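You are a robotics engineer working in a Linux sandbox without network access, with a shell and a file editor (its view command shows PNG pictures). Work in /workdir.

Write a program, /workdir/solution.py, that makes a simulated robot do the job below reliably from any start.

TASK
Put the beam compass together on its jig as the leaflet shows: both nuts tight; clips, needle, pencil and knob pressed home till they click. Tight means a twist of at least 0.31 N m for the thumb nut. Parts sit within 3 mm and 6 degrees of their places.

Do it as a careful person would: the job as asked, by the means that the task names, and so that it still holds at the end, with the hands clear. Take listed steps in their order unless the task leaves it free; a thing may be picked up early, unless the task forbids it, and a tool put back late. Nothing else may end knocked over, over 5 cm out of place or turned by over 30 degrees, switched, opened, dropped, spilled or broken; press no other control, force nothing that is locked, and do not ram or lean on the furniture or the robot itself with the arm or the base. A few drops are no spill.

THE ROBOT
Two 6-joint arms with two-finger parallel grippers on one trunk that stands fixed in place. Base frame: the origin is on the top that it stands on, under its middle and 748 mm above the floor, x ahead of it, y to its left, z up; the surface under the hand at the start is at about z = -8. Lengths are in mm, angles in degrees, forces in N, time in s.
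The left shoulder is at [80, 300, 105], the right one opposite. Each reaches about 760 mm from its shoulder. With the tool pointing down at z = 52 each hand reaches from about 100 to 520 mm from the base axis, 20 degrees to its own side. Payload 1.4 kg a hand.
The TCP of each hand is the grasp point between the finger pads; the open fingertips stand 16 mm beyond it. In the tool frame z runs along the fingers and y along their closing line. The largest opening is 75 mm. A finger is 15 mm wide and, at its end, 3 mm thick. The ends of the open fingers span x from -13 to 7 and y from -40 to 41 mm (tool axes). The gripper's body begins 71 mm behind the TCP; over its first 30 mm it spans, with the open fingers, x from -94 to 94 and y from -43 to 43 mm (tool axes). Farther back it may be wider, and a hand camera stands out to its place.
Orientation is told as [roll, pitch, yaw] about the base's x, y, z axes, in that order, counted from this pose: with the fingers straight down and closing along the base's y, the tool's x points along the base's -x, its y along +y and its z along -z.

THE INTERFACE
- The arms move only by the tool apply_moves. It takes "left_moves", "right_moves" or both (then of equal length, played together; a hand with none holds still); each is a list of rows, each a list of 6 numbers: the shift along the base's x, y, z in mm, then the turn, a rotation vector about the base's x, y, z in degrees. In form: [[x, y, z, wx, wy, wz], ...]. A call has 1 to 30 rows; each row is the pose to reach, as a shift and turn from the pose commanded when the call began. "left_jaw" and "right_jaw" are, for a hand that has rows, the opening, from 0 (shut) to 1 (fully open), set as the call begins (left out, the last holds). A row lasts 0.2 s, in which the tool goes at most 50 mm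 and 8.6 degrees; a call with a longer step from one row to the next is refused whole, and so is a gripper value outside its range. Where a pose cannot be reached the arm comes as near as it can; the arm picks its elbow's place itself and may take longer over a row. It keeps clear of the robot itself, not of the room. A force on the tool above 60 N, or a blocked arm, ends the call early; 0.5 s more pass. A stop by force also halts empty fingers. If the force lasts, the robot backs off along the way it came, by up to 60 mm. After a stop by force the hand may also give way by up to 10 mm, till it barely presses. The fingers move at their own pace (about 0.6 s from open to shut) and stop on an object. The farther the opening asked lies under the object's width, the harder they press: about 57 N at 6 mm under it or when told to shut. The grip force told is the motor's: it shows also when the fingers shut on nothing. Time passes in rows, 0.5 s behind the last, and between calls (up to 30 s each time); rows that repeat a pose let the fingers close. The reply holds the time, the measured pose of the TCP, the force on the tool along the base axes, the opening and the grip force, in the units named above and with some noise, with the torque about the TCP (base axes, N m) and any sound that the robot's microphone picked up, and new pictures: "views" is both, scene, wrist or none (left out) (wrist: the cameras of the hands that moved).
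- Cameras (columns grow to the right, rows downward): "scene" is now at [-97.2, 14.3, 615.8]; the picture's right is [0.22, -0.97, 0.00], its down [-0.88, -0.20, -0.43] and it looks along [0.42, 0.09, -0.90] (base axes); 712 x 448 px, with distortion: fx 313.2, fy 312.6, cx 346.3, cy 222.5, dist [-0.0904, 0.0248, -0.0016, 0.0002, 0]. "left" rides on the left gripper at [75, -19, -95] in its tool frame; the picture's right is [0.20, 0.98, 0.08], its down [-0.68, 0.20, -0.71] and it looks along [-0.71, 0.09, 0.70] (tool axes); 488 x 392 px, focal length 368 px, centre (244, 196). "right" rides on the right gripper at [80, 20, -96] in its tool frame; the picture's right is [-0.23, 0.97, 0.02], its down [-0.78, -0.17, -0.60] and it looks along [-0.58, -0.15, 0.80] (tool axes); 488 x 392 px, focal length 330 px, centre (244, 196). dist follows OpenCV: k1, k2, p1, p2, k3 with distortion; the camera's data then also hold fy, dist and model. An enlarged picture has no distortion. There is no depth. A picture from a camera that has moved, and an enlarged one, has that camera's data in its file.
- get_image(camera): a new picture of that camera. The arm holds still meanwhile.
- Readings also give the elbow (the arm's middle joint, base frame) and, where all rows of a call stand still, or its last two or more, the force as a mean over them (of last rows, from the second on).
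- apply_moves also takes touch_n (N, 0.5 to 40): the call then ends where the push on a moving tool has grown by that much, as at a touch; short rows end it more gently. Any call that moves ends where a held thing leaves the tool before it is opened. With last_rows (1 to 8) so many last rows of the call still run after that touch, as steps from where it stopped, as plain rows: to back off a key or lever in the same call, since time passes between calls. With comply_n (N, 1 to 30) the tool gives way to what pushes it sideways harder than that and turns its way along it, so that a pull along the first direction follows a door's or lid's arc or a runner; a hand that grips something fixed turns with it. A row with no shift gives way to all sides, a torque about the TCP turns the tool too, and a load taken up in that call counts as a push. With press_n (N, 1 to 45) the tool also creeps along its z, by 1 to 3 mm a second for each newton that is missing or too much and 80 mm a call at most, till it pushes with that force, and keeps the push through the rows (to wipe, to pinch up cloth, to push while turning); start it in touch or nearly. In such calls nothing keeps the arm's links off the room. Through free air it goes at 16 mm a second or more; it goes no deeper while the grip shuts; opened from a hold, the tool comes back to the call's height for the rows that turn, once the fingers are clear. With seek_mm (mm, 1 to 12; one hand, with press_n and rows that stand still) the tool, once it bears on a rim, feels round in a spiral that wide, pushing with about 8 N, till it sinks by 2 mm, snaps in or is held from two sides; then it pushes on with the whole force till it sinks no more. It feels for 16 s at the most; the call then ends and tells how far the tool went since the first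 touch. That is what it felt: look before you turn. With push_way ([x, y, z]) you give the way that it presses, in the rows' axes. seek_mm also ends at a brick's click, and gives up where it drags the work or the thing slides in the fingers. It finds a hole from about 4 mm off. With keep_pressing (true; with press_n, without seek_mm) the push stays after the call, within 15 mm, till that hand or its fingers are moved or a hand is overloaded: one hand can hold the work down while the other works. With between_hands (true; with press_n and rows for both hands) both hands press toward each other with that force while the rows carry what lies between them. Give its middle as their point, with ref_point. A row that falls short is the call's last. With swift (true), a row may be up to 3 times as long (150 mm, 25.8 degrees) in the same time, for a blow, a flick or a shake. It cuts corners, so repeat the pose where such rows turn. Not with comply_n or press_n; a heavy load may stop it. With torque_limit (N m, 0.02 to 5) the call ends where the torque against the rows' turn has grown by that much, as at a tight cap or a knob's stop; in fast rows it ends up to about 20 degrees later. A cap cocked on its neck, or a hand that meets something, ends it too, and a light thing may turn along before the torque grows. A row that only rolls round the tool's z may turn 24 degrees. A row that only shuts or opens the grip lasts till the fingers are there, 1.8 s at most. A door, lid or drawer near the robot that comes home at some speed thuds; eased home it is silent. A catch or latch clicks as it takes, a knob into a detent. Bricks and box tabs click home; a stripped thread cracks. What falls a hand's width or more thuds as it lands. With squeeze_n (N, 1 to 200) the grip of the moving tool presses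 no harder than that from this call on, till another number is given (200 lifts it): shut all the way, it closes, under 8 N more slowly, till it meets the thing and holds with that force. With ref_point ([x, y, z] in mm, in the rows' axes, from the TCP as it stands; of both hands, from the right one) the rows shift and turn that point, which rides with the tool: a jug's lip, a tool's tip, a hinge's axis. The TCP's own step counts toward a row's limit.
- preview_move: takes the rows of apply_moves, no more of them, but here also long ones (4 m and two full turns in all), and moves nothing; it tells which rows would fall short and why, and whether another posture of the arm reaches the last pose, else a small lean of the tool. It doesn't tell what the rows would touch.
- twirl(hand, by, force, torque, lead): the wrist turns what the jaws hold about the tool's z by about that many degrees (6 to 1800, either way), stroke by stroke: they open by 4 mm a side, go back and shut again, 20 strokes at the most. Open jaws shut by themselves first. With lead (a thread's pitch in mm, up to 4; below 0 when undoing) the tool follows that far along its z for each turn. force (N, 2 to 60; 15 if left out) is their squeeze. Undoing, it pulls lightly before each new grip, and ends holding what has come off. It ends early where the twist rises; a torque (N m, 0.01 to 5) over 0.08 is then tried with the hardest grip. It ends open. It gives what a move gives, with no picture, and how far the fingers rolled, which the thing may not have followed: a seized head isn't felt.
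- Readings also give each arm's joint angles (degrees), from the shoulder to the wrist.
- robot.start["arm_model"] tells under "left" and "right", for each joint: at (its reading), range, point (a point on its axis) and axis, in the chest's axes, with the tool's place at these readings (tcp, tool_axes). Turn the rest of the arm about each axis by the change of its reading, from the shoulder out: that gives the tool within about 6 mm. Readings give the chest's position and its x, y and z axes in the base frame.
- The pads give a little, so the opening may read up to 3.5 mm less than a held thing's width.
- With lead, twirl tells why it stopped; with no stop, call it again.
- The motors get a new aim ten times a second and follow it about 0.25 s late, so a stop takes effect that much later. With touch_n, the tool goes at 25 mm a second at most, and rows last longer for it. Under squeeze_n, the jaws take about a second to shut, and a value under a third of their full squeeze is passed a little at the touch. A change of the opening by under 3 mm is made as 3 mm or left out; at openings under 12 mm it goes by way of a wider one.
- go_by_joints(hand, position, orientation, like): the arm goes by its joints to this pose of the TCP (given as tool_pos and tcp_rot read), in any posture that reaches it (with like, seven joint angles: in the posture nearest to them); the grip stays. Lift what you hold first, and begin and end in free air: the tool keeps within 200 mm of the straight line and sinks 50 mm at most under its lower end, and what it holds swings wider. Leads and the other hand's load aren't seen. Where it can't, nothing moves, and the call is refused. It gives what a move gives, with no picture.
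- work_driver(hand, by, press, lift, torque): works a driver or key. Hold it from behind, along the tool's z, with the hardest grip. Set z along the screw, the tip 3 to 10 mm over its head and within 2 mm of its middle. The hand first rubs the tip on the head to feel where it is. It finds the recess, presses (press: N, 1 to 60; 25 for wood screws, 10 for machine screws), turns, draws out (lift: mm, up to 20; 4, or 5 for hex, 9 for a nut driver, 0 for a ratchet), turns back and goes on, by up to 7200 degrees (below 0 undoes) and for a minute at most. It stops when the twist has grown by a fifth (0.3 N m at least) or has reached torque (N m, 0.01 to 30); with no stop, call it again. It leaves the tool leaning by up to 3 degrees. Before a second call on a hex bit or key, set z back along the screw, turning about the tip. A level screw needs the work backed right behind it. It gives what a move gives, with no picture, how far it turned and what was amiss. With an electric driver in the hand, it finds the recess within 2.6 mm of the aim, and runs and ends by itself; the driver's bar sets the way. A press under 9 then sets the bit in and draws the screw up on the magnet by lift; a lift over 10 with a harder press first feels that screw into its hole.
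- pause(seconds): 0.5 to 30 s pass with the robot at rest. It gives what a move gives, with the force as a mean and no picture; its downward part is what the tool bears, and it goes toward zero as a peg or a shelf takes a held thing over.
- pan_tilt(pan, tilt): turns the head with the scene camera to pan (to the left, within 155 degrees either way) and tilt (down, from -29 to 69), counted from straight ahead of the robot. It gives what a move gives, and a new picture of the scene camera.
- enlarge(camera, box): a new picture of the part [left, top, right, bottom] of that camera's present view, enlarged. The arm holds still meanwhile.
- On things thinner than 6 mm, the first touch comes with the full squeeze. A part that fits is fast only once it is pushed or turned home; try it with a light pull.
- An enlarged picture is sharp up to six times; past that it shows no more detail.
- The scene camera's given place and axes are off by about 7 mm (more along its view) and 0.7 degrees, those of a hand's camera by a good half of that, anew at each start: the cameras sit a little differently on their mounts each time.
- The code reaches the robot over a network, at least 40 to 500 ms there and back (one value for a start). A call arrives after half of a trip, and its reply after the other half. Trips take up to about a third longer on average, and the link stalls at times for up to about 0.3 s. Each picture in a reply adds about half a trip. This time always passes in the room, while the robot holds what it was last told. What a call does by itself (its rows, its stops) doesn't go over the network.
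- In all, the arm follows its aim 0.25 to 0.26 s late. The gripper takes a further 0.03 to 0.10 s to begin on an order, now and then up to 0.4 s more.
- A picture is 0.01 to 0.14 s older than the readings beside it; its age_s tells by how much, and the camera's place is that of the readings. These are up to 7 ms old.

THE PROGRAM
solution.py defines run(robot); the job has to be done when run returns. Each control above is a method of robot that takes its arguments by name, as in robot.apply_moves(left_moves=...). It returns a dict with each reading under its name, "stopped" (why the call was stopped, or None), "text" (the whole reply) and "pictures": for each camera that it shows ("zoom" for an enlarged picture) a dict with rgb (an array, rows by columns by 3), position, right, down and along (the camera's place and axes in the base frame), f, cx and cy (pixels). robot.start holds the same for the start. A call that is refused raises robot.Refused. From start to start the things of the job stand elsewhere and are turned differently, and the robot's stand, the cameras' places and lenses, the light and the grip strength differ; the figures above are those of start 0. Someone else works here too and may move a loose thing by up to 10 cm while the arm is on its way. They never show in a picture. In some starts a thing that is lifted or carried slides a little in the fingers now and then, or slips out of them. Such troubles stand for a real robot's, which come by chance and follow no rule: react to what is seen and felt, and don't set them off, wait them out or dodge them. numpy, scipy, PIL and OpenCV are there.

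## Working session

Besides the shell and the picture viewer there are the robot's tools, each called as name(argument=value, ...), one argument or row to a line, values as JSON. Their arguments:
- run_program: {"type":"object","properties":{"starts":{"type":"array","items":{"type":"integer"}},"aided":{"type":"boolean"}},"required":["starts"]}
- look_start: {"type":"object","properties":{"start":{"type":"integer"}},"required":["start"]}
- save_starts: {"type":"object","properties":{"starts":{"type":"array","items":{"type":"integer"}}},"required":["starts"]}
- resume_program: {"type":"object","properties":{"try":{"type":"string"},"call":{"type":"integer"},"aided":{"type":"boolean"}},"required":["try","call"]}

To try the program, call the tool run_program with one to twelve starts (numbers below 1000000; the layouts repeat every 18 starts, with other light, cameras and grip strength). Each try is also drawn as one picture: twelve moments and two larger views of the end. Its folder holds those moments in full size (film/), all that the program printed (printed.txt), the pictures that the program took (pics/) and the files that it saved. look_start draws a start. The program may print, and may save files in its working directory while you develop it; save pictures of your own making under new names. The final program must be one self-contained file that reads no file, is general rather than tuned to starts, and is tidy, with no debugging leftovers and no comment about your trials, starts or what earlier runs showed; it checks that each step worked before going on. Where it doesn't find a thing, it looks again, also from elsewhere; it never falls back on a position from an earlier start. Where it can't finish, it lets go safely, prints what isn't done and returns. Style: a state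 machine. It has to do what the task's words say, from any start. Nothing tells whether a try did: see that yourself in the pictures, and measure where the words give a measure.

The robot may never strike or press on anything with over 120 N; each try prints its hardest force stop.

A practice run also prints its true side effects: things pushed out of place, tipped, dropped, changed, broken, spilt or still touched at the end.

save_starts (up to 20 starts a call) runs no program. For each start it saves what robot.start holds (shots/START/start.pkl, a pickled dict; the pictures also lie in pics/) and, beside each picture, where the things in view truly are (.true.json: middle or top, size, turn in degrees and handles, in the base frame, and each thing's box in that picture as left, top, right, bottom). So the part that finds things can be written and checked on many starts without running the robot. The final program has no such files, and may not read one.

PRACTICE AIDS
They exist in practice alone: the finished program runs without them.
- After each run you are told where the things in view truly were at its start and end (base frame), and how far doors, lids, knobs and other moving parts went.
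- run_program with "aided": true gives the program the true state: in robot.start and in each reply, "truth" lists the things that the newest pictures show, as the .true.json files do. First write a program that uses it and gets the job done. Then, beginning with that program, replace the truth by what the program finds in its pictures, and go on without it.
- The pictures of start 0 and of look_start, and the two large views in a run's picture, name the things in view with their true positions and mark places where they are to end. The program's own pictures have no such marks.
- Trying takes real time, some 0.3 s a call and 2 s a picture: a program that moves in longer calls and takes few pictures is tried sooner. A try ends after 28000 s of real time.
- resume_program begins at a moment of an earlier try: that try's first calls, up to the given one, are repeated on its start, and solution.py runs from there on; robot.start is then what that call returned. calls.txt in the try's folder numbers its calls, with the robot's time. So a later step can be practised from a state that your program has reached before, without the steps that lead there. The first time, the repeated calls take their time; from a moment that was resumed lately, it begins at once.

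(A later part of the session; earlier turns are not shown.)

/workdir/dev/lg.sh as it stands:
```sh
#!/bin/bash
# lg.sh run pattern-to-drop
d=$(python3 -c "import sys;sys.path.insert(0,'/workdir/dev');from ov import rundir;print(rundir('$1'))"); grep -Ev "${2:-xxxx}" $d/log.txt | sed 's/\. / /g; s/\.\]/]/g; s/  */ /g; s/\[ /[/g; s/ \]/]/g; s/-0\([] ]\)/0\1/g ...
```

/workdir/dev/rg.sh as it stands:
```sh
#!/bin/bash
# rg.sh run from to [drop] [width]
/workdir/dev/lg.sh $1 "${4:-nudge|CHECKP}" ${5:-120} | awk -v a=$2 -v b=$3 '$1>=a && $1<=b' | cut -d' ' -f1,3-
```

```bash
cd /workdir && dev/lg.sh 061:269 'xxx' 200 | grep -n -E "STATE|Trouble|SCREW|TAKE|:" | grep -v nudge | head -5; dev/rg.sh 061:269 520 660 'nudge|CHECKP' 150 | head -190
```

```text
658:502 679s CALL apply_moves {'swift': False, 'squeeze_n': 20, 'torque_limit': 0.2} stopped in row 5 (left hand): the torque grew by the amount asked; the commanded pose is now the measured one
1052:739 980s CALL apply_moves {'swift': False} stopped in row 6 (right hand): the held thing left the tool; the commanded pose is now the measured one
1053:740 980s TROUBLE carry the right arm did not get there: stopped in row 6 (right hand): the held thing left the tool; the commanded pose is now the measured one
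1315:896 1206s CALL apply_moves {'swift': False, 'squeeze_n': 20, 'torque_limit': 0.2} stopped in row 19 (right hand): the held thing left the tool; the commanded pose is now the measured one
522 see left head board True [0.98 e0.98 b0.98 c1.00 sh0.22 su2] d 1.5mm 0.4deg
523 exam left nut 2 0.84 [438 278 1] up [0 0 1]
523 see left nut 2 True [0.85 e0.85 b0.85 c1.00 sh1.00 su0] d 0.1mm 0.6deg
523 exam settle nut 2 [-0.5 0.2 0.5]
523 PLAN nut 2 left insert cost 8.7 open 51 lean 21/23 cpu 1.6
525 PLAN nut 2 left insert cost 7.5 open 51 lean 21/23 cpu 0.6
528 see left head board True [0.96 e0.97 b0.97 c1.00 sh0.26 su2] d 1.9mm 0.1deg
529 see left nut 2 True [0.81 e0.82 b0.82 c0.98 sh1.00 su1] d 1.0mm 0.3deg
531 see left nut 2 True [0.85 e0.85 b0.86 c1.00 sh1.00 su1] d 0.3mm 0.3deg
531 miss [-0.05 -0.93 0.17 0.07 0.26 0.48] F [-0.2 -0.4 -0.2]
531 aim 1 0.4
533 see left nut 2 True [0.90 e0.90 b0.90 c1.00 sh1.00 su1] d 0.3mm 0.2deg
533 miss [0.19 -1.68 0.87 0.19 0.27 0.63] F [0.6 -0.8 0.9]
535 see left nut 2 True [0.88 e0.88 b0.88 c1.00 sh1.00 su0] d 0.1mm 0.1deg
535 miss [0.72 -0.73 0.79 -0.11 0.43 0.41] F [-0.5 0.3 0]
535 aim 2 0.8
538 see left nut 2 True [0.94 e0.95 b0.95 c1.00 sh0.78 su1] d 1.0mm 0.1deg
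539 PLAN nut 2 left insert cost 5.8 open 0 lean 22/23 cpu 0.1
541 see left nut 2 True [0.92 e0.92 b0.92 c1.00 sh0.78 su0] d 0.0mm 0.4deg
542 see left jig True [0.80 e0.84 b0.84 c0.97 sh0.13 su9] d 2.1mm 0.5deg
542 see left pencil head True [0.83 e0.86 b0.87 c0.95 sh0.44 su3] d 0.6mm 0.7deg
542 see left nut 2 True [0.90 e0.90 b0.90 c1.00 sh0.78 su0] d 0.0mm 0.0deg
543 see scene jig True [0.76 e0.82 b0.85 c0.80 sh0.24 su1] d 0.1mm 0.0deg
543 see scene pencil head True [0.76 e0.78 b0.80 c0.94 sh0.71 su2] d 0.3mm 0.2deg
543 see scene nut 2 True [0.95 e0.95 b0.95 c1.00 sh0.39 su2] d 0.9mm 0.6deg
545 see scene jig True [0.77 e0.83 b0.86 c0.81 sh0.26 su1] d 0.0mm 0.0deg
545 see scene pencil head True [0.77 e0.79 b0.81 c0.94 sh0.50 su1] d 0.1mm 0.1deg
545 see scene nut 2 True [0.96 e0.97 b0.97 c1.00 sh0.33 su2] d 1.1mm 0.3deg
546 see left jig True [0.87 e0.88 b0.88 c0.99 sh0.12 su2] d 0.4mm 0.1deg
546 see left pencil head True [0.78 e0.80 b0.82 c0.97 sh0.32 su3] d 0.3mm 0.2deg
546 see left nut 2 True [0.92 e0.92 b0.92 c1.00 sh0.78 su0] d 0.1mm 0.0deg
546 miss [1.88 -1.01 1.37 0.2 -0.5 -0.01] F [-0.4 -0.7 -0.7]
548 see left jig True [0.86 e0.86 b0.86 c1.00 sh0.12 su1] d 0.5mm 0.1deg
548 see left pencil head True [0.78 e0.79 b0.81 c0.96 sh0.32 su1] d 0.2mm 0.0deg
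548 see left nut 2 True [0.92 e0.92 b0.92 c1.00 sh0.78 su0] d 0.0mm 0.0deg
548 miss [0.48 -0.56 1.44 0.32 -0.17 -0.01] F [-0.8 -1.3 0.1]
550 see left jig True [0.87 e0.88 b0.88 c0.99 sh0.12 su1] d 0.3mm 0.1deg
550 see left pencil head True [0.79 e0.81 b0.83 c0.96 sh0.31 su1] d 0.1mm 0.0deg
550 see left nut 2 True [0.91 e0.91 b0.92 c1.00 sh0.78 su0] d 0.0mm 0.0deg
550 miss [0.33 -0.47 -0.97 0.42 -0.4 -0.01] F [-1.8 3.6 -2.1]
550 aim 3 0.9
551 dip 7.1 7.1 [1.8 -2.9 3]
552 see left jig True [0.91 e0.91 b0.91 c0.99 sh0.11 su0] d 0.2mm 0.0deg
552 see left pencil head True [0.78 e0.79 b0.80 c0.98 sh0.27 su1] d 0.2mm 0.1deg
552 see left nut 2 True [0.86 e0.89 b0.92 c0.93 sh0.78 su0] d 0.1mm 0.0deg
552 INSERT nut 2 [-0.1 0.2 5.5 -0.6 0.7 0]
553 wind 5.5 37 False
555 see left jig True [0.88 e0.89 b0.90 c0.98 sh0.07 su3] d 1.7mm 0.2deg
555 see left pencil head True [0.69 e0.75 b0.79 c0.87 sh0.45 su5] d 0.6mm 0.9deg
555 see left nut 2 True [0.83 e0.85 b0.87 c0.95 sh1.00 su1] d 0.9mm 1.1deg
557 see left jig True [0.85 e0.93 b0.94 c0.93 sh0.03 su18] d 3.0mm 0.4deg
557 see left pencil head True [0.58 e0.60 b0.60 c1.00 sh0.23 su7] [0.67 e0.68 b0.69 c0.97 sh0.27 su1] d 1.9mm 0.6deg
557 see left nut 2 True [0.80 e0.82 b0.82 c1.00 sh1.00 su6] d 0.7mm 0.4deg
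557 miss [-4.84 -3 -10.92 1.61 -1.02 -0.59] F [5.4 -8.8 2.3]
559 see left jig True [0.93 e0.95 b0.95 c0.97 sh0.03 su1] d 0.6mm 0.1deg
559 see left pencil head True [0.73 e0.76 b0.76 c0.99 sh0.22 su8] d 0.8mm 0.1deg
559 see left nut 2 True [0.84 e0.85 b0.85 c1.00 sh1.00 su4] d 0.5mm 0.6deg
559 miss [2.37 1.17 4.33 -0.51 -0.27 0.25] F [2.1 -6.2 3.4]
561 see left jig True [0.93 e0.96 b0.97 c0.95 sh0.03 su4] d 1.3mm 0.2deg
561 see left pencil head True [0.70 e0.71 b0.71 c1.00 sh0.22 su2] d 0.4mm 0.2deg
561 see left nut 2 True [0.86 e0.86 b0.86 c1.00 sh1.00 su1] d 0.3mm 0.3deg
561 miss [-0.37 0.66 -1.8 0.02 -0.65 -0.1] F [-1 2.8 -1.3]
563 see left jig True [0.92 e0.95 b0.95 c0.93 sh0.03 su1] d 0.3mm 0.0deg
563 see left pencil head True [0.76 e0.76 b0.76 c1.00 sh0.23 su1] d 0.3mm 0.1deg
563 see left nut 2 True [0.84 e0.84 b0.84 c1.00 sh1.00 su1] d 0.3mm 0.4deg
563 miss [0.22 -0.08 0.4 -0.02 -0.62 -0.21] F [0.8 -1.1 0.3]
563 aim 4 0.3
566 wind 4.1 109 False
568 see left jig True [0.89 e0.92 b0.93 c0.96 sh0.06 su5] d 2.1mm 0.2deg
568 see left pencil head True [0.73 e0.77 b0.79 c0.95 sh0.40 su8] d 1.1mm 0.4deg
568 see left nut 2 True [0.82 e0.85 b0.87 c0.95 sh1.00 su2] d 0.8mm 0.3deg
570 see left jig True [0.93 e0.95 b0.96 c0.95 sh0.03 su2] d 1.0mm 0.1deg
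570 see left pencil head True [0.70 e0.71 b0.71 c1.00 sh0.20 su2] d 0.3mm 0.1deg
570 see left nut 2 True [0.84 e0.85 b0.85 c1.00 sh1.00 su3] d 0.6mm 0.8deg
570 miss [2.16 1.04 2.13 -0.32 0.28 0.16] F [1.9 -3 2.4]
572 see left jig True [0.90 e0.93 b0.94 c0.93 sh0.03 su1] d 0.3mm 0.0deg
572 see left pencil head True [0.66 e0.66 b0.66 c1.00 sh0.20 su1] [0.75 e0.75 b0.75 c1.00 sh0.20 su0] d 0.1mm 0.1deg
572 see left nut 2 True [0.82 e0.82 b0.82 c1.00 sh1.00 su0] d 0.1mm 0.3deg
572 miss [0.11 -0.61 1.59 0.14 -0.05 0.19] F [-1.9 3.7 -0.7]
574 see left jig True [0.94 e0.97 b0.97 c0.94 sh0.02 su2] d 0.7mm 0.1deg
574 see left pencil head True [0.63 e0.63 b0.63 c1.00 sh0.19 su0] [0.72 e0.72 b0.72 c1.00 sh0.22 su0] d 0.2mm 0.0deg
574 see left nut 2 True [0.84 e0.84 b0.84 c1.00 sh1.00 su1] d 0.2mm 0.1deg
574 miss [-1.88 -0.46 -3.81 0.42 -0.26 0.12] F [-0.6 3.7 -1]
576 see left jig True [0.91 e0.94 b0.95 c0.92 sh0.04 su1] d 0.3mm 0.0deg
576 see left pencil head True [0.69 e0.69 b0.69 c1.00 sh0.20 su0] d 0.0mm 0.0deg
576 see left nut 2 True [0.85 e0.85 b0.85 c1.00 sh1.00 su0] d 0.1mm 0.1deg
576 miss [2.46 0.41 4.89 -0.32 0.29 0.43] F [0.7 -1.8 2.6]
578 see left jig True [0.88 e0.92 b0.93 c0.90 sh0.04 su1] d 0.2mm 0.0deg
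578 see left pencil head True [0.76 e0.77 b0.77 c1.00 sh0.20 su0] d 0.1mm 0.0deg
578 see left nut 2 True [0.84 e0.84 b0.84 c1.00 sh1.00 su1] d 0.1mm 0.1deg
578 miss [2.28 0.35 4.82 -0.29 0.27 0.44] F [1.9 -1 2.1]
580 see left jig True [0.93 e0.96 b0.96 c0.95 sh0.03 su1] d 0.6mm 0.1deg
580 see left pencil head True [0.68 e0.68 b0.68 c1.00 sh0.20 su1] d 0.2mm 0.1deg
580 see left nut 2 True [0.78 e0.78 b0.78 c1.00 sh1.00 su0] d 0.0mm 0.2deg
580 miss [-0.36 0.45 -1.9 0.1 -0.03 0.33] F [-2.5 3.6 -2.7]
582 see left jig True [0.91 e0.93 b0.93 c0.95 sh0.04 su2] d 0.5mm 0.1deg
582 see left pencil head True [0.76 e0.76 b0.76 c1.00 sh0.20 su1] d 0.1mm 0.1deg
582 see left nut 2 True [0.84 e0.84 b0.84 c1.00 sh1.00 su1] d 0.2mm 0.0deg
582 miss [3.13 0.48 5.64 -0.42 0.36 0.56] F [-1 3.4 -2.1]
584 see left jig True [0.90 e0.94 b0.94 c0.93 sh0.03 su2] d 0.7mm 0.1deg
584 see left pencil head True [0.73 e0.73 b0.73 c1.00 sh0.20 su0] d 0.1mm 0.0deg
584 see left nut 2 True [0.79 e0.79 b0.79 c1.00 sh1.00 su0] d 0.0mm 0.1deg
584 miss [0.26 -0.51 1.39 0.14 -0.07 0.77] F [-0.2 -0.3 1.4]
584 aim 8 1.2
587 wind 4.5 107 False
589 see left jig True [0.95 e0.97 b0.97 c0.97 sh0.06 su2] d 0.7mm 0.2deg
589 see left pencil head True [0.76 e0.79 b0.84 c0.91 sh0.39 su2] d 0.3mm 0.2deg
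589 see left nut 2 True [0.87 e0.89 b0.91 c0.95 sh1.00 su0] d 0.3mm 0.7deg
591 see left jig True [0.93 e0.94 b0.95 c0.98 sh0.03 su1] d 0.7mm 0.1deg
591 see left pencil head True [0.69 e0.69 b0.69 c1.00 sh0.20 su1] d 0.2mm 0.1deg
591 see left nut 2 True [0.87 e0.88 b0.88 c1.00 sh1.00 su4] d 0.6mm 0.6deg
591 miss [1.79 1.57 1.34 -0.38 0.25 0.1] F [-1 2.6 -1.2]
593 see left jig True [0.92 e0.96 b0.97 c0.91 sh0.03 su2] d 0.5mm 0.0deg
593 see left pencil head True [0.66 e0.67 b0.67 c1.00 sh0.19 su2] d 0.2mm 0.0deg
593 see left nut 2 True [0.87 e0.87 b0.87 c1.00 sh1.00 su0] d 0.0mm 0.2deg
593 miss [-2.89 -2.3 -1.96 0.7 -0.51 -0.43] F [-2.9 7.9 -3.5]
595 see left jig True [0.94 e0.98 b0.99 c0.93 sh0.02 su4] d 1.2mm 0.2deg
595 see left pencil head True [0.70 e0.70 b0.71 c1.00 sh0.19 su0] d 0.0mm 0.1deg
595 see left nut 2 True [0.87 e0.87 b0.87 c1.00 sh1.00 su1] d 0.2mm 0.1deg
595 miss [-0.64 -0.26 -1.48 0.18 -0.08 -0.44] F [-3.7 7.7 -4.3]
597 see left jig True [0.91 e0.94 b0.95 c0.92 sh0.04 su1] d 0.5mm 0.1deg
597 see left pencil head True [0.69 e0.70 b0.70 c1.00 sh0.20 su1] d 0.2mm 0.0deg
597 see left nut 2 True [0.88 e0.88 b0.88 c1.00 sh1.00 su0] d 0.1mm 0.2deg
597 miss [-1.26 -1.25 -0.27 0.35 -0.23 -0.54] F [3.2 -5.8 3.3]
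599 see left jig True [0.95 e0.97 b0.98 c0.94 sh0.03 su1] d 0.7mm 0.1deg
599 see left pencil head True [0.70 e0.70 b0.70 c1.00 sh0.20 su0] d 0.1mm 0.0deg
599 see left nut 2 True [0.86 e0.86 b0.86 c1.00 sh1.00 su0] d 0.1mm 0.1deg
599 miss [0.79 0.45 0.61 -0.12 0.14 -0.5] F [3.3 -6.3 2.4]
599 aim 5 0.7
602 wind 4.0 109 False
604 see left jig True [0.90 e0.92 b0.93 c0.94 sh0.07 su1] d 0.9mm 0.1deg
604 see left pencil head True [0.73 e0.75 b0.77 c0.94 sh0.41 su1] d 0.2mm 0.3deg
604 see left nut 2 True [0.90 e0.90 b0.91 c0.98 sh1.00 su0] d 0.1mm 0.2deg
606 see left jig True [0.95 e0.96 b0.97 c0.99 sh0.03 su2] d 1.0mm 0.1deg
606 see left pencil head True [0.69 e0.69 b0.69 c1.00 sh0.21 su0] d 0.0mm 0.0deg
606 see left nut 2 True [0.81 e0.82 b0.82 c1.00 sh1.00 su2] d 0.4mm 0.2deg
606 miss [-0.33 0.15 -0.51 0.25 -0.2 -0.08] F [2.9 -5.6 1.7]
606 aim 1 0.4
609 wind 3.6 110 False
611 see left jig True [0.66 e0.72 b0.72 c0.90 sh0.08 su9] d 3.0mm 0.4deg
611 see left pencil head True [0.36 e0.39 b0.40 c0.92 sh0.43 su6] [0.61 e0.75 b0.75 c0.95 sh0.45 su39] d 1.2mm 6.6deg
611 see left nut 2 True [0.65 e0.77 b0.78 c0.96 sh0.70 su36] [0.80 e0.85 b0.86 c0.96 sh0.72 su11] d 5.0mm 7.4deg
613 see left jig True [0.93 e0.96 b0.97 c0.93 sh0.03 su1] d 1.1mm 0.1deg
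613 see left pencil head None [0.47 e0.61 b0.63 c0.95 sh0.18 su44] [0.63 e0.67 b0.69 c0.89 sh0.21 su5] d 0.0mm 0.0deg
613 see left nut 2 True [0.22 e0.27 b0.28 c0.96 sh0.64 su17] [0.71 e0.85 b0.85 c0.99 sh0.72 su46] d 6.8mm 11.2deg
613 miss [-1.82 0.17 7.7 -0.59 -0.82 -0.55] F [4.2 -7.3 8.3]
615 see left jig True [0.94 e0.97 b0.98 c0.92 sh0.02 su1] d 0.6mm 0.1deg
615 see left pencil head None [0.49 e0.62 b0.64 c0.95 sh0.17 su39] [0.70 e0.73 b0.75 c0.96 sh0.19 su6] d 0.0mm 0.0deg
615 see left nut 2 True [0.85 e0.86 b0.86 c1.00 sh0.72 su3] d 0.2mm 0.2deg
615 miss [-1.86 0.01 7.82 -0.7 -0.65 -0.52] F [0.5 -0.2 2.3]
617 see left jig True [0.92 e0.96 b0.96 c0.94 sh0.03 su4] d 1.2mm 0.2deg
617 see left pencil head None [0.48 e0.62 b0.64 c0.95 sh0.18 su42] [0.66 e0.68 b0.70 c0.96 sh0.20 su4] d 0.0mm 0.0deg
617 see left nut 2 True [0.88 e0.89 b0.89 c0.99 sh0.72 su3] d 0.2mm 0.2deg
617 miss [-2.01 -0.02 8 -0.66 -0.44 -0.58] F [3.4 -8.5 9.2]
619 see left jig True [0.98 e0.98 b0.98 c1.00 sh0.02 su0] d 0.2mm 0.0deg
619 see left pencil head None [0.47 e0.63 b0.65 c0.95 sh0.18 su49] [0.70 e0.74 b0.76 c0.94 sh0.20 su6] d 0.0mm 0.0deg
619 see left nut 2 True [0.84 e0.87 b0.87 c0.99 sh0.72 su8] d 0.3mm 0.2deg
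619 miss [-2.23 -0.12 8.19 -0.73 -0.18 -0.56] F [1.6 -4 5.5]
619 aim 4 6.8
619 TROUBLE screw the left hand does not get into place
626 see scene beam board True [0.86 e0.87 b0.88 c0.97 sh0.92 su0] d 1.3mm 0.2deg
627 see scene head board True [0.98 e0.98 b0.98 c1.00 sh1.00 su0] d 2.7mm 0.1deg
628 see scene jig True [0.87 e0.89 b0.90 c0.93 sh0.64 su0] d 0.2mm 0.0deg
629 see scene nut 2 True [0.17 e0.19 b0.26 c0.54 sh1.00 su1] [0.77 e0.83 b0.87 c0.88 sh1.00 su8] d 7.0mm 2.9deg
634 see right jig True [0.80 e0.80 b0.80 c1.00 sh0.27 su1] d 0.6mm 0.0deg
634 see right pencil head False [0.38 e0.46 b0.48 c0.96 sh0.42 su24] [0.58 e0.61 b0.63 c0.96 sh0.44 su8] d 0.0mm 0.0deg
634 see right pad 2 True [0.55 e0.64 b0.67 c0.83 sh0.24 su17] [0.63 e0.66 b0.67 c0.92 sh0.21 su2] d 4.0mm 1.6deg
634 see right beam True [0.61 e0.70 b0.72 c0.79 sh0.68 su11] [0.64 e0.72 b0.74 c0.79 sh0.69 su6] d 2.6mm 1.5deg
635 exam right nut 2 0.81 [317 -127 101] up [0 0.1 1]
635 see right nut 2 True [0.81 e0.84 b0.85 c0.91 sh1.00 su0] d 0.0mm 0.0deg
635 exam settle nut 2 [0 0 0]
635 PLAN nut 2 right insert cost 1.1 open 51 lean 13/7 cpu 3.0
637 PLAN nut 2 right insert cost 1.1 open 51 lean 13/7 cpu 1.9
640 see right jig True [0.78 e0.78 b0.78 c1.00 sh0.29 su1] d 0.7mm 0.1deg
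640 see right pencil head False [0.31 e0.37 b0.38 c0.97 sh0.45 su18] [0.52 e0.57 b0.59 c0.96 sh0.46 su14] d 0.0mm 0.0deg
640 see right pad 2 True [0.70 e0.74 b0.74 c0.91 sh0.15 su2] d 0.3mm 0.1deg
640 see right beam True [0.64 e0.71 b0.73 c0.80 sh0.71 su4] [0.64 e0.71 b0.73 c0.80 sh0.71 su5] d 0.2mm 0.5deg
641 see right nut 2 True [0.79 e0.81 b0.83 c0.93 sh1.00 su0] d 0.1mm 0.2deg
643 see right nut 2 True [0.80 e0.82 b0.84 c0.95 sh1.00 su2] d 0.7mm 0.2deg
643 miss [-0.92 0.04 -1 -0.15 -0.19 -0.12] F [1 0.5 -0.4]
643 aim 1 0.5
645 see right nut 2 True [0.82 e0.83 b0.84 c0.96 sh1.00 su1] d 0.1mm 0.3deg
645 miss [0.04 1.51 1.16 -0.43 0.22 -0.3] F [-2.9 -0.6 -0.4]
647 see right nut 2 True [0.81 e0.83 b0.84 c0.96 sh1.00 su1] d 0.2mm 0.2deg
647 miss [0.09 0.27 0.68 -0.11 0.19 -0.41] F [-0.4 0.3 0.1]
647 aim 2 0.7
650 see right nut 2 True [0.89 e0.91 b0.93 c0.95 sh0.77 su0] d 0.4mm 0.3deg
651 PLAN nut 2 right insert cost 0.9 open 0 lean 11/7 cpu 0.4
653 see right nut 2 True [0.85 e0.89 b0.92 c0.92 sh0.77 su1] d 0.3mm 1.6deg
654 see right jig True [0.53 e0.69 b0.70 c0.80 sh0.13 su36] [0.59 e0.66 b0.69 c0.74 sh0.14 su2] d 2.7mm 1.1deg
```

```bash
cd /workdir && for d in runs/05[0-9]* runs/06*; do [ -f $d/printed.txt ] && { echo -n "$d: "; grep -E "^(SCREW|Not done|The compass)" $d/printed.txt | tr '\n' '|' | cut -c1-220; echo; }; done; ls runs | tail -30
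```

```text
runs/053_start221: The compass is assembled.|

runs/053_start225: 
runs/053_start226: The compass is assembled.|

runs/053_start227: 
runs/053_start230: The compass is assembled.|

runs/054_start225: 
runs/055_start227: The compass is assembled.|

runs/056_start220: 
runs/056_start222: 
runs/056_start223: 
runs/056_start228: 
runs/056_start229: 
runs/056_start231: 
runs/056_start232: 
runs/056_start233: SCREW: the left hand does not get into place|

runs/056_start239: 
runs/056_start244: 
runs/056_start245: 
runs/056_start248: 
runs/057_start252: The compass is assembled.|

runs/057_start253: The compass is assembled.|

runs/057_start254: The compass is assembled.|

runs/057_start255: The compass is assembled.|

runs/057_start256: The compass is assembled.|

runs/057_start257: SCREW: the left hand does not get into place|The compass is assembled.|

runs/057_start258: The compass is assembled.|

runs/057_start259: The compass is assembled.|

runs/057_start260: The compass is assembled.|

runs/057_start261: SCREW: the nut 1 does not get tight|SCREW: the nut 1 is not where it should be|SCREW: the nut 1 is not where it should be|SCREW: the nut 1 is not where it should be|Not done: nut 1, nut 2, clip 1, clip 2, needle, pencil,

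runs/058_start261: 
runs/059_start261: 
runs/060_start261: 
runs/061_start262: The compass is assembled.|

runs/061_start263: The compass is assembled.|

runs/061_start264: Not done: beam, pad 1, pad 2, nut 1, nut 2, clip 1, clip 2, needle, pencil, knob|

runs/061_start265: The compass is assembled.|

runs/061_start266: The compass is assembled.|

runs/061_start267: The compass is assembled.|

runs/061_start268: The compass is assembled.|

runs/061_start269: SCREW: the left hand does not get into place|SCREW: the nut 2 is not where it should be|SCREW: the nut 2 is not where it should be|Not done: nut 2, clip 1, clip 2, needle, pencil, knob|

runs/061_start270: The compass is assembled.|

runs/061_start271: The compass is assembled.|

056_start231
056_start232
056_start233
056_start239
056_start244
056_start245
056_start248
057_start252
057_start253
057_start254
057_start255
057_start256
057_start257
057_start258
057_start259
057_start260
057_start261
058_start261
059_start261
060_start261
061_start262
061_start263
061_start264
061_start265
061_start266
061_start267
061_start268
061_start269
061_start270
061_start271
```

```bash
cd /workdir && grep -n "^NUT" -A8 src/c_parts.py; sed -n '598,614p' runs/061_start269/calls.txt | cut -c1-260; ls runs/061_start269/ck | head -40; cat dev/off.py; cat dev/full.py; wc -l dev/harness.py
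```

```text
189:NUT = Kind(nut_shape(), [(UPRIGHT, 1), ((30, 0, 0), 360), ((90, 0, 0), 180)], [Grip((0, 0, 8), Y, 32, 5.5)],
190-           [(180, 0, 0)], round=True)
191-CLIP = Kind(clip_shape(), [((0, 90, 0), 360), ((90, 0, 0), 360), (UPRIGHT, 180), ((180, 0, 0), 180)],
192-            [Grip((0, 0, 13), Y, 16, 4), Grip((0, 0, 14), X, 14, 3), Grip((0, 0, 10), Z, 20, 5, 2),
193-             Grip((0, 0, 3), Y, 16, 3.5, 3)], [(0, 0, 180)], (UPRIGHT, (0, 90, 0)), flat=True, stubby=True)
194-NEEDLE, PENCIL = pin_kind(needle_shape()), pin_kind(pencil_shape())
195-KNOB = Kind(knob_shape(), [((84, 0, 0), 360), (UPRIGHT, 1), ((180, 0, 0), 1)], [Grip((0, 0, 20), Y, 24, 7)],
196-            stands=(UPRIGHT, (84, 0, 0)), round=True, stubby=True)
197-
598 802.8 s apply_moves
599 802.9 s enlarge
600 804.2 s apply_moves
601 805.3 s apply_moves
602 813.7 s apply_moves
603 814.9 s apply_moves
604 815.0 s enlarge
605 819.8 s apply_moves
606 819.9 s enlarge
607 821.6 s apply_moves
608 824.0 s apply_moves
609 830.3 s apply_moves
610 831.5 s apply_moves
611 831.6 s enlarge
612 836.4 s apply_moves
613 836.5 s enlarge
614 838.2 s apply_moves
1037.pkl
1043.pkl
1088.pkl
1095.pkl
113.pkl
1146.pkl
1148.pkl
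124.pkl
136.pkl
138.pkl
149.pkl
159.pkl
171.pkl
174.pkl
213.pkl
219.pkl
231.pkl
247.pkl
249.pkl
260.pkl
270.pkl
290.pkl
292.pkl
309.pkl
320.pkl
336.pkl
338.pkl
355.pkl
365.pkl
377.pkl
379.pkl
397.pkl
4.pkl
407.pkl
419.pkl
421.pkl
432.pkl
515.pkl
525.pkl
539.pkl
# exec this: loads src and harness, gives load(run,call)
import glob,os,sys,types
os.chdir('/workdir/tmp')
for f in sorted(glob.glob('/workdir/src/*.py'))+['/workdir/dev/harness.py']: exec(compile(open(f).read(),f,'exec'))
sys.path.insert(0,'/workdir/dev'); from ov import rundir
def load(run,call):
    J=restore(f'{rundir(run)}/ck/{call}.pkl',None); return J
def picfile(r,n):
    d=rundir(r); C=[int(l.split()[0]) for l in open(d+'/calls.txt') if 'enlarge' in l]; P=sorted(int(f.split('_')[0]) for f in os.listdir(d+'/pics') if f.endswith('zoom.png'))
    return f'{d}/pics/{P[C.index(n)-len(C)]:03d}_zoom' if n in C else None
def picture(J,r,n,cam):
    import json
    f=picfile(r,n)
    if not f: return None
    d=json.load(open(f+'.json')); d['rgb']=cv2.imread(f+'.png')[...,::-1].copy()
    if cam!='scene' and length(np.array(d['position'])-(J.link.tool(cam)@J.eyes.mount[cam])[:3,3])>3: return None
    return Picture(cam,d,J.eyes.white[cam],camera_pose(d) if cam=='scene' else J.eyes.mount[cam])
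def at(r,n,cam):
    """The job from the last checkpoint, with the hand put where picture n was taken."""
    import json
    J=load(r,max(c for c in(int(f[:-4]) for f in os.listdir(rundir(r)+'/ck')) if c<=max(n,0)) if n>60 else sorted(int(f[:-4]) for f in os.listdir(rundir(r)+'/ck'))[1]); f=picfile(r,n)
    d=json.load(open(f+'.json')); d['rgb']=cv2.imread(f+'.png')[...,::-1].copy()
    for h in HANDS: J.belief.read_joints(h,joints_for(h,camera_pose(d)@inverse(J.eyes.mount[h]))[0] if h==cam else PARKED[h])
    return J,Picture(cam,d,J.eyes.white[cam],camera_pose(d) if cam=='scene' else J.eyes.mount[cam])
def main(robot):
    global QUIET
    Job(robot).run(); QUIET=False
131 dev/harness.py
```

```bash
cd /workdir && cat dev/harness.py; for r in 262 263 265 266 267 268 269 270 271; do echo "== $r"; dev/lg.sh 061:$r 'xxx' 120 | grep -E "PLAN nut . .* open 0| wind " | awk '{ if ($3=="PLAN") printf("\n%s %s %s cost %s: ", $4,$5,$6,$9); else printf("%s/%s ", $4,$5)}'; echo; done
```

```text
# ===================== development harness (not part of the final program)
import pickle, os, sys, time, traceback, re
np.set_printoptions(precision=2, suppress=True, linewidth=200)
class Dev: calls=0; file=None; link=None; truth={}; last=None; job=None
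def log(*a):
    if Dev.file is None: Dev.file=open('log.txt','w',buffering=1)
    print(f"{Dev.calls} {Dev.link.reading['time_s'] if Dev.link else 0:.0f}s",*a,file=Dev.file)
_call=Link.call
def call(self,name,**k):
    Dev.link=self; Dev.calls+=1
    try: r=_call(self,name,**k)
    except Trouble as e: log('REFUSED',e); raise
    for t in r.get('truth') or []: Dev.truth[t['name'],tuple(t.get('centre',()))]=dict(t,call=Dev.calls)
    if name=='preview_move' and 'short' in r['text']: log('  preview',r['text'][:330].replace('\n',' | '))
    if name not in('enlarge','get_image','preview_move'):
        extra=[l for l in r['text'].split('\n') if l and not re.match(r'(time_s|left_|right_|chest|head pan|truth|stops so far|.*joints allow)',l)]
        if r['stopped'] or (extra and name!='pan_tilt') or name in('twirl',) or 'sound' in r: log('  CALL',name,{a:b for a,b in k.items() if 'moves' not in a},' | '.join(extra)[:400])
    return r
Link.call=call
_sight=Eyes.sight
def sight(self,pic,t,*a):
    s=_sight(self,pic,t,*a); Dev.sights=getattr(Dev,'sights',[])[-3:]+[s]; return s
Eyes.sight=sight
_observe=Eyes.observe
def observe(self,pic,t,*a):
    Dev.sights=[]; B=self.belief; M0,S0=B.relative(self.viewer(pic),t); D0=B.doubt(S0); r=_observe(self,pic,t,*a); M,_=B.relative(self.viewer(pic),t)
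    d=step_between(M0,M)
    log('   see',pic.camera,t.name,r,' '.join(f'[{s.score:.2f} e{s.edges:.2f} b{s.bare_edges:.2f} c{s.colour:.2f} sh{s.share:.2f} su{s.surprise:.0f}]' for s in Dev.sights if s),f'd {length(d[:3]):.1f}mm {length(d[3:]):.1f}deg')
    if DUMP: 
        os.makedirs('dump',exist_ok=True); sh={id(v):k for k,v in _shared().items()}
        pickle.dump(dict(camera=pic.camera,white=pic.white,f=pic.focal,c=pic.centre+.5,jpg=cv2.imencode('.jpg',pic.rgb[...,::-1],[1,95,cv2.IMWRITE_JPEG_SAMPLING_FACTOR,cv2.IMWRITE_JPEG_SAMPLING_FACTOR_444])[1],kind=sh[id(t.kind)],M0=M0,M=M,doubt=D0,ok=r,best=max(filter(None,Dev.sights),key=lambda s:s.score).pose if any(Dev.sights) else None,
            screens=[(_shapes()[id(a)],b,c) for a,b,c in self.screens(pic,t,M0)]),open(f'dump/{Dev.calls:04d}_{t.name.replace(" ","")}.pkl','wb'))
    if OVERLAYS:
        if not hasattr(pic,'ov'): pic.ov=pic.rgb.copy(); pic.n=Dev.calls
        o=Outline(pic,t.kind.shape,M,self.screens(pic,t,M),600); q=np.round(o.pixels).astype(int)
        for dx,dy in((0,0),(1,0),(0,1),(1,1)): pic.ov[q[:,1]+dy,q[:,0]+dx]=(0,255,0) if r else (255,0,255)
        os.makedirs('ov',exist_ok=True); cv2.imwrite(f'ov/{pic.n:04d}.jpg',pic.ov[...,::-1])
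    return r
Eyes.observe=observe
OVERLAYS=True; DUMP=False
def _shapes(): return {**{id(v.shape):k+'.shape' for k,v in globals().items() if isinstance(v,Kind)},**{id(v):f'FINGERS[{k}]' for k,v in FINGERS.items()},**{id(v):f'ARM_BODY[{k}]' for k,v in ARM_BODY.items()},id(CAMERA_BODY):'CAMERA_BODY'}
def _shared(): return {k:v for k,v in globals().items() if isinstance(v,(Kind,Shape)) or (isinstance(v,type) and v.__module__==Kind.__module__)}
def checkpoint(job,tag):
    ids={id(v):k for k,v in _shared().items()}; ids[id(job.link.robot)]='robot'; ids[id(job.finder.tiles)]='tiles'
    class P(pickle.Pickler):
        def persistent_id(s,o): return ids.get(id(o))
    os.makedirs('ck',exist_ok=True)
    with open(f'ck/{Dev.calls}.pkl','wb') as f: P(f).dump((job,Dev.calls,Dev.truth))
    log('CHECKPOINT',tag,f'cpu {time.process_time():.0f}')
def restore(path,robot):
    class U(pickle.Unpickler):
        def persistent_load(s,k): return robot if k=='robot' else {} if k=='tiles' else globals()[k]
    job,Dev.calls,Dev.truth=U(open(path,'rb')).load(); Dev.link=job.link
    if 'hand' not in job.__dict__: job.hand=job.hands[job.move.hand if job.move else 'left']
    job.__dict__.setdefault('upright',False); job.__dict__.setdefault('helping_steps',[]); job.assembly.board=job.things['beam board']
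    if int(re.search(r'runs/(\d+)',path)[1])<39:
        for h in job.hands.values(): h.arm.lags={w:FRICTION_LAG.copy() for w in(-1,1)}
    b=job.things['head board']
    if not b.kind.fittings:
        a,c=b.kind.shape.high[:2]; b.kind=head_board_kind(min(a,c),max(a,c))
        if a>c: b.pose=b.pose@frame(turn=Z*90); job.belief.placed={}
    return job
def photo(job,cam,point,border,tag=''):
    p=job.eyes.snap(cam,np.array(point,float),border); os.makedirs('ov',exist_ok=True); cv2.imwrite(f'ov/{Dev.calls:04d}.jpg',p.rgb[...,::-1]); log('photo',cam,tag)
def watcher(J,hand,point,dist=260):
    v=J.hands[hand].viewpoints(point,dist); cams=J.belief.frames(hand,v)[:,6]@J.eyes.mount[hand]; other=J.hands[HANDS[hand=='left']].arm.pose[:3,3]
    d=np.linalg.norm(J.belief.frames(hand,v)[:,6,:2,3]-other[:2],axis=1)-0.5*cams[:,2,3]; J.hands[hand].arm.travel(v[d.argmax()],75)
def run(robot):
    try: main(robot)
    except Exception: log('\n'.join(l for l in traceback.format_exc().split('\n') if not l.startswith('    '))); print('crashed')
    log('END cpu',round(time.process_time()))
    if QUIET: robot.pan_tilt(pan=0,tilt=-29)
QUIET=True
def aim(self,look,miss,allowed,tries,*a):
    def m():
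        s,p=miss(); ax=unit(allowed.T); log('  miss',ax@s,'F',self.link.force(self.name)); Dev.n+=1; return s,p
    Dev.n=0; r=_aim(self,look,m,allowed,tries,*a)
    if tries>5 or r>1: log(' aim',Dev.n,round(r,1))
    return r
_aim=Hand.aim; Hand.aim=aim
def _wrap(name):
    f=getattr(Job,name)
    def g(J):
        if name in('choose_step','insert','press','brace','screw','recover','set_down','hand_over','carry','inspect','take'): checkpoint(J,name+(' '+J.step.part if J.todo else ''))
        t=time.process_time(); step=J.step if J.todo else None
        try: r=f(J)
        except Trouble as e:
            log('TROUBLE',name,e)
            if len(J.attempt.setbacks)>=MAXTROUBLE: raise RuntimeError('too many')
            raise
        if name=='survey': log('SURVEY',round(J.belief.scale,3),*[f"{t.name}{carry(J.belief.pose(t),t.kind.shape.middle).round() if t.located else ' MISSING'}" for t in J.things.values()])
        if name=='stand_up' and not J.upright: log('STOOD UP',J.hand.name,round(J.move.cost,1))
        if name=='inspect':
            for s in STEPS: log('FINAL',s.part,J.assembly.offset(s).round(1))
        if name in('plan','approach','brace','press','hand_over') and J.move: m=J.move; log('PLAN',step.part,m.hand,m.ending,f'cost {m.cost:.1f} open {m.opening:.0f} lean {angle_between((J.belief.pose(J.part)@m.tool)[:3,2],-Z):.0f}/{angle_between((m.target@m.tool)[:3,2],-Z) if m.target is not None else 0:.0f} cpu {time.process_time()-t:.1f}')
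        if name in('insert','verify','place'): log(name.upper(),step.part,J.assembly.offset(step).round(1))
        return r
    g.__name__=name; setattr(Job,name,g)
MAXTROUBLE=20
def examine(self,c,t,p):
    r=_examine(self,c,t,p); log('  exam',c,t.name,round(r[0],2),carry(r[1],t.kind.shape.middle).round(),'up',r[1][2,:3].round(1)); return r
_examine=Finder.examine; Finder.examine=examine
for _s in State:
    if _s.value and hasattr(Job,_s.value): _wrap(_s.value)
def wind(self,step,g):
    a=self.arm.joints[5]; h=self.assembly.height(step); r=_wind(self,step,g); log(' wind',round(h,1),round(a-self.arm.joints[5]),r); return r
_wind=Hand.wind; Hand.wind=wind
def push(self,q,f):
    p=self.pose; r=_push(self,q,f); log('  push',self.hand[0],f.round(),'F',self.link.force(self.hand).round(),self.link.moment(self.hand).round(1),'d',step_between(p,self.pose).round(1),self.link.clicked); return r
_push=Arm.push; Arm.push=push
def dip(self,point,depth,*a):
    z=self.pose[2,3]; _dip(self,point,depth,*a); log(' dip',round(depth,1),round(z-self.pose[2,3],1),self.link.force(self.hand))
_dip=Arm.dip; Arm.dip=dip
def nudge(self,steps):
    q=self.motors.copy(); _nudge(self,steps); log('  nudge',steps,'got',self.motors-q)
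_nudge=Arm.nudge; Arm.nudge=nudge
def follow(self,way,pace,*a,**k):
    q=self.joints.copy(); lags={w:l.copy() for w,l in self.lags.items()}; _follow(self,way,pace,*a,**k)
    if k.get('free',True):
        with open('lags.txt','a') as f: print(*np.r_[HANDS.index(self.hand),pace,self.joints,joint_loads(self.hand,self.joints),self.ways,way[-1]-(way[-2] if len(way)>1 else q),np.where(self.ways>0,lags[1],lags[-1])+(way[-1]-self.joints)*self.ways].round(2),file=f)
_follow=Arm.follow; Arm.follow=follow
def settle(self,t):
    p=self.belief.pose(t)[:3,3].copy(); _settle(self,t); log('  exam settle',t.name,(self.belief.pose(t)[:3,3]-p).round(1))
def watch(self,step,*c):
    r=_watch(self,step,*c)
    if sys._getframe(1).f_code.co_name=='tipped': log(' tipped',self.offset(step).round(1))
    return r
_watch=Assembly.watch; Assembly.watch=watch
_settle=Finder.settle; Finder.settle=settle
== 262

nut 1 left cost 0.6: 7.9/89 6.0/229 5.0/225 4.1/225 3.0/228 2.0/229 1.2/229 0.3/118 
nut 2 left cost 1.1: 6.6/101 6.0/230 5.1/228 4.2/228 3.3/228 2.4/228 1.5/228 0.6/157 
== 263

nut 1 left cost 0.9: 7.0/73 5.9/227 4.8/226 3.7/226 2.5/227 1.5/228 0.5/166 
nut 2 left cost 2.2: 6.8/60 6.0/172 5.2/172 4.4/176 3.7/176 2.9/176 2.2/179 1.4/179 0.6/177 -0.1/14 
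== 265

nut 1 left cost 0.8: 5.4/115 5.1/229 4.2/228 3.2/229 2.2/225 1.2/226 0.3/111 
nut 2 left cost 11.3: 
nut 2 right cost 1.9: 6.2/107 5.4/230 4.3/229 3.5/229 2.5/228 1.4/229 0.6/139 
== 266

nut 1 left cost 10.9: 
nut 1 left cost 0.6: 6.7/89 6.0/229 5.1/229 4.1/228 3.2/227 2.3/228 1.2/228 0.3/101 
nut 2 left cost 0.9: 6.4/99 6.0/226 5.1/228 4.2/228 3.3/228 2.4/229 1.5/228 0.6/150 
== 267

nut 1 left cost 2.2: 7.0/93 5.3/227 4.3/228 3.1/231 2.1/230 1.0/212 
nut 2 left cost 3.2: 5.5/46 5.3/139 4.6/139 4.1/140 3.6/140 2.9/139 2.3/140 1.7/140 1.1/140 0.5/140 -0.1/19 
== 268

nut 1 right cost 2.1: 6.5/150 5.6/226 4.6/228 3.6/228 2.7/226 1.7/228 0.8/224 -0.0/29 
nut 2 right cost 1.1: 6.7/176 5.6/226 4.6/229 3.6/229 2.7/228 1.6/229 0.7/192 
== 269

nut 1 left cost 1.4: 5.0/81 4.8/229 3.8/228 2.8/228 1.9/229 0.9/228 0.0/34 
nut 2 left cost 5.8: 5.5/37 4.1/109 4.5/107 4.0/109 3.6/110 
nut 2 right cost 0.9: 
nut 2 right cost 0.9: 4.5/96 
nut 2 right cost 0.9: 
nut 2 right cost 1.0: 
nut 2 right cost 2.0: 
nut 2 right cost 2.3: 1.7/58 -6.0/230 
== 270

nut 1 left cost 1.0: 6.9/69 6.6/226 5.6/227 4.5/227 3.4/226 2.4/226 1.4/228 0.2/45 
nut 2 left cost 2.2: 9.4/60 6.4/169 5.6/169 4.9/169 4.1/173 3.4/172 2.6/176 1.9/176 1.1/175 0.4/146 
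== 271

nut 1 left cost 1.0: 6.6/169 5.6/226 4.6/227 3.7/228 2.6/227 1.7/227 0.7/149 
nut 2 left cost 0.9: 6.7/61 6.2/227 5.2/227 4.1/227 3.0/227 2.0/227 1.0/227 0.0/34 
```

```bash
cd /workdir && cat exp/pl.py; for r in 061:267 061:269 061:263 061:270 061:265 056:239 056:233 056:220 056:222 056:223 056:228 056:229 056:231 056:232 056:244 056:245 056:248 053:221 053:226 053:230; do echo -n "$r: "; dev/lg.sh $r 'xxx' 120 | grep -E "CHECKPOINT take nut|PLAN nut . .* open 0| wind " | awk '{ if ($3=="PLAN") printf(" [%s %s %s cost %s] ", $5,$6,$7,$9); else if ($3=="CHECKPOINT") {printf(" @%s",$1); n=0} else {n++; if (n==2) printf("%s ", $5)}}'; echo; done
```

```text
exec(open('/workdir/dev/off.py').read())
_cr=cheapest_route
def cheapest_route(*a):
    Dev.route=_cr(*a); return Dev.route
for a in sys.argv[1:]:
    r,c=a.split('@'); J=load(r,int(c)); J.reachable=lambda *a:True
    if not J.part.located: print(a,'not located'); continue
    t=time.process_time(); m=J.next_move(min(2+len(J.attempt.setbacks),6)); t=time.process_time()-t
    if m is None: print(a,J.part.name,'NONE',round(t)); continue
    y=m.tool[:3,1]; P=J.belief.pose(J.part)
    print(a,J.part.name,m.hand,m.ending,f'cost {m.cost:.1f} moves {len(Dev.route[1])//2} width {m.width:.0f} open {m.opening:.0f} skew {np.degrees(np.arccos(min(np.abs(y).max(),1))):.0f} lean {angle_between((P@m.tool)[:3,2],-Z):.0f}/{angle_between((m.target@m.tool)[:3,2],-Z):.0f}','up',P[2,:3].round(1),'->',m.target[2,:3].round(1),m.target[:3,3].round(),f'cpu {t:.0f}')
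061:267:  @337 [1 left insert cost 2.2] 227  @448 [2 left insert cost 3.2] 139 
061:269:  @407 [1 left insert cost 1.4] 229  @525 [2 left insert cost 5.8] 109  @637 [2 right insert cost 0.9]  [2 right insert cost 0.9]  @726 [2 right insert cost 0.9]  @758 [2 right insert cost 1.0]  [2 right insert cost 2.0]  @831 [2 right insert cost 2.3] 230 
061:263:  @352 [1 left insert cost 0.9] 227  @462 [2 left insert cost 2.2] 172 
061:270:  @362 @392 [1 left insert cost 1.0] 226  @530 [2 left insert cost 2.2] 169 
061:265:  @373 [1 left insert cost 0.8] 229  @501 [2 left set_down cost 11.3]  @537 [2 right insert cost 1.9] 230 
056:239:  @422 [1 left insert cost 0.9] 227  @550 [2 left insert cost 2.3] 172 
056:233:  @359 [1 left insert cost 1.4] 229  @478 [2 left insert cost 6.4] 106  @651224 
056:220:  @318 [1 left insert cost 0.9] 227  @441 [2 left insert cost 2.1] 179 
056:222:  @968 [1 left insert cost 0.8] 226  @1110 [2 left insert cost 2.2] 181 
056:223:  @553 [1 right insert cost 1.0] 228  @689 [2 right insert cost 1.5] 226 
056:228:  @476 @505 [1 left insert cost 1.0] 227  @643 [2 left set_down cost 12.5]  @674 [2 left insert cost 1.0] 228 
056:229:  @333 [1 left insert cost 1.1] 228  @456 [2 left insert cost 3.1] 229 
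056:231:  @331 [1 left insert cost 1.8] 228  @440 [2 left insert cost 3.2] 139 
056:232:  @364 [1 left insert cost 2.5] 159  @516 [2 right insert cost 0.9] 228 
056:244:  @653 @682 [1 left insert cost 0.6] 228  @814 [2 left insert cost 0.9] 228 
056:245:  @330 [1 left insert cost 0.9] 226  @456 [2 left insert cost 2.4] 176 
056:248:  @417 [1 left insert cost 0.6] 226  @547 [2 left set_down cost 12.3]  @578 [2 left insert cost 1.0] 226 
053:221:  @415 [1 left insert cost 0.9] 228  @542 [2 left insert cost 2.3] 172 
053:226:  @420 [1 left insert cost 0.6] 225  @548 [2 left insert cost 0.9] 230 
053:230:  @378 [1 left insert cost 0.6] 226  @509 [2 left set_down cost 10.9]  @541 [2 right insert cost 1.0] 227 
```

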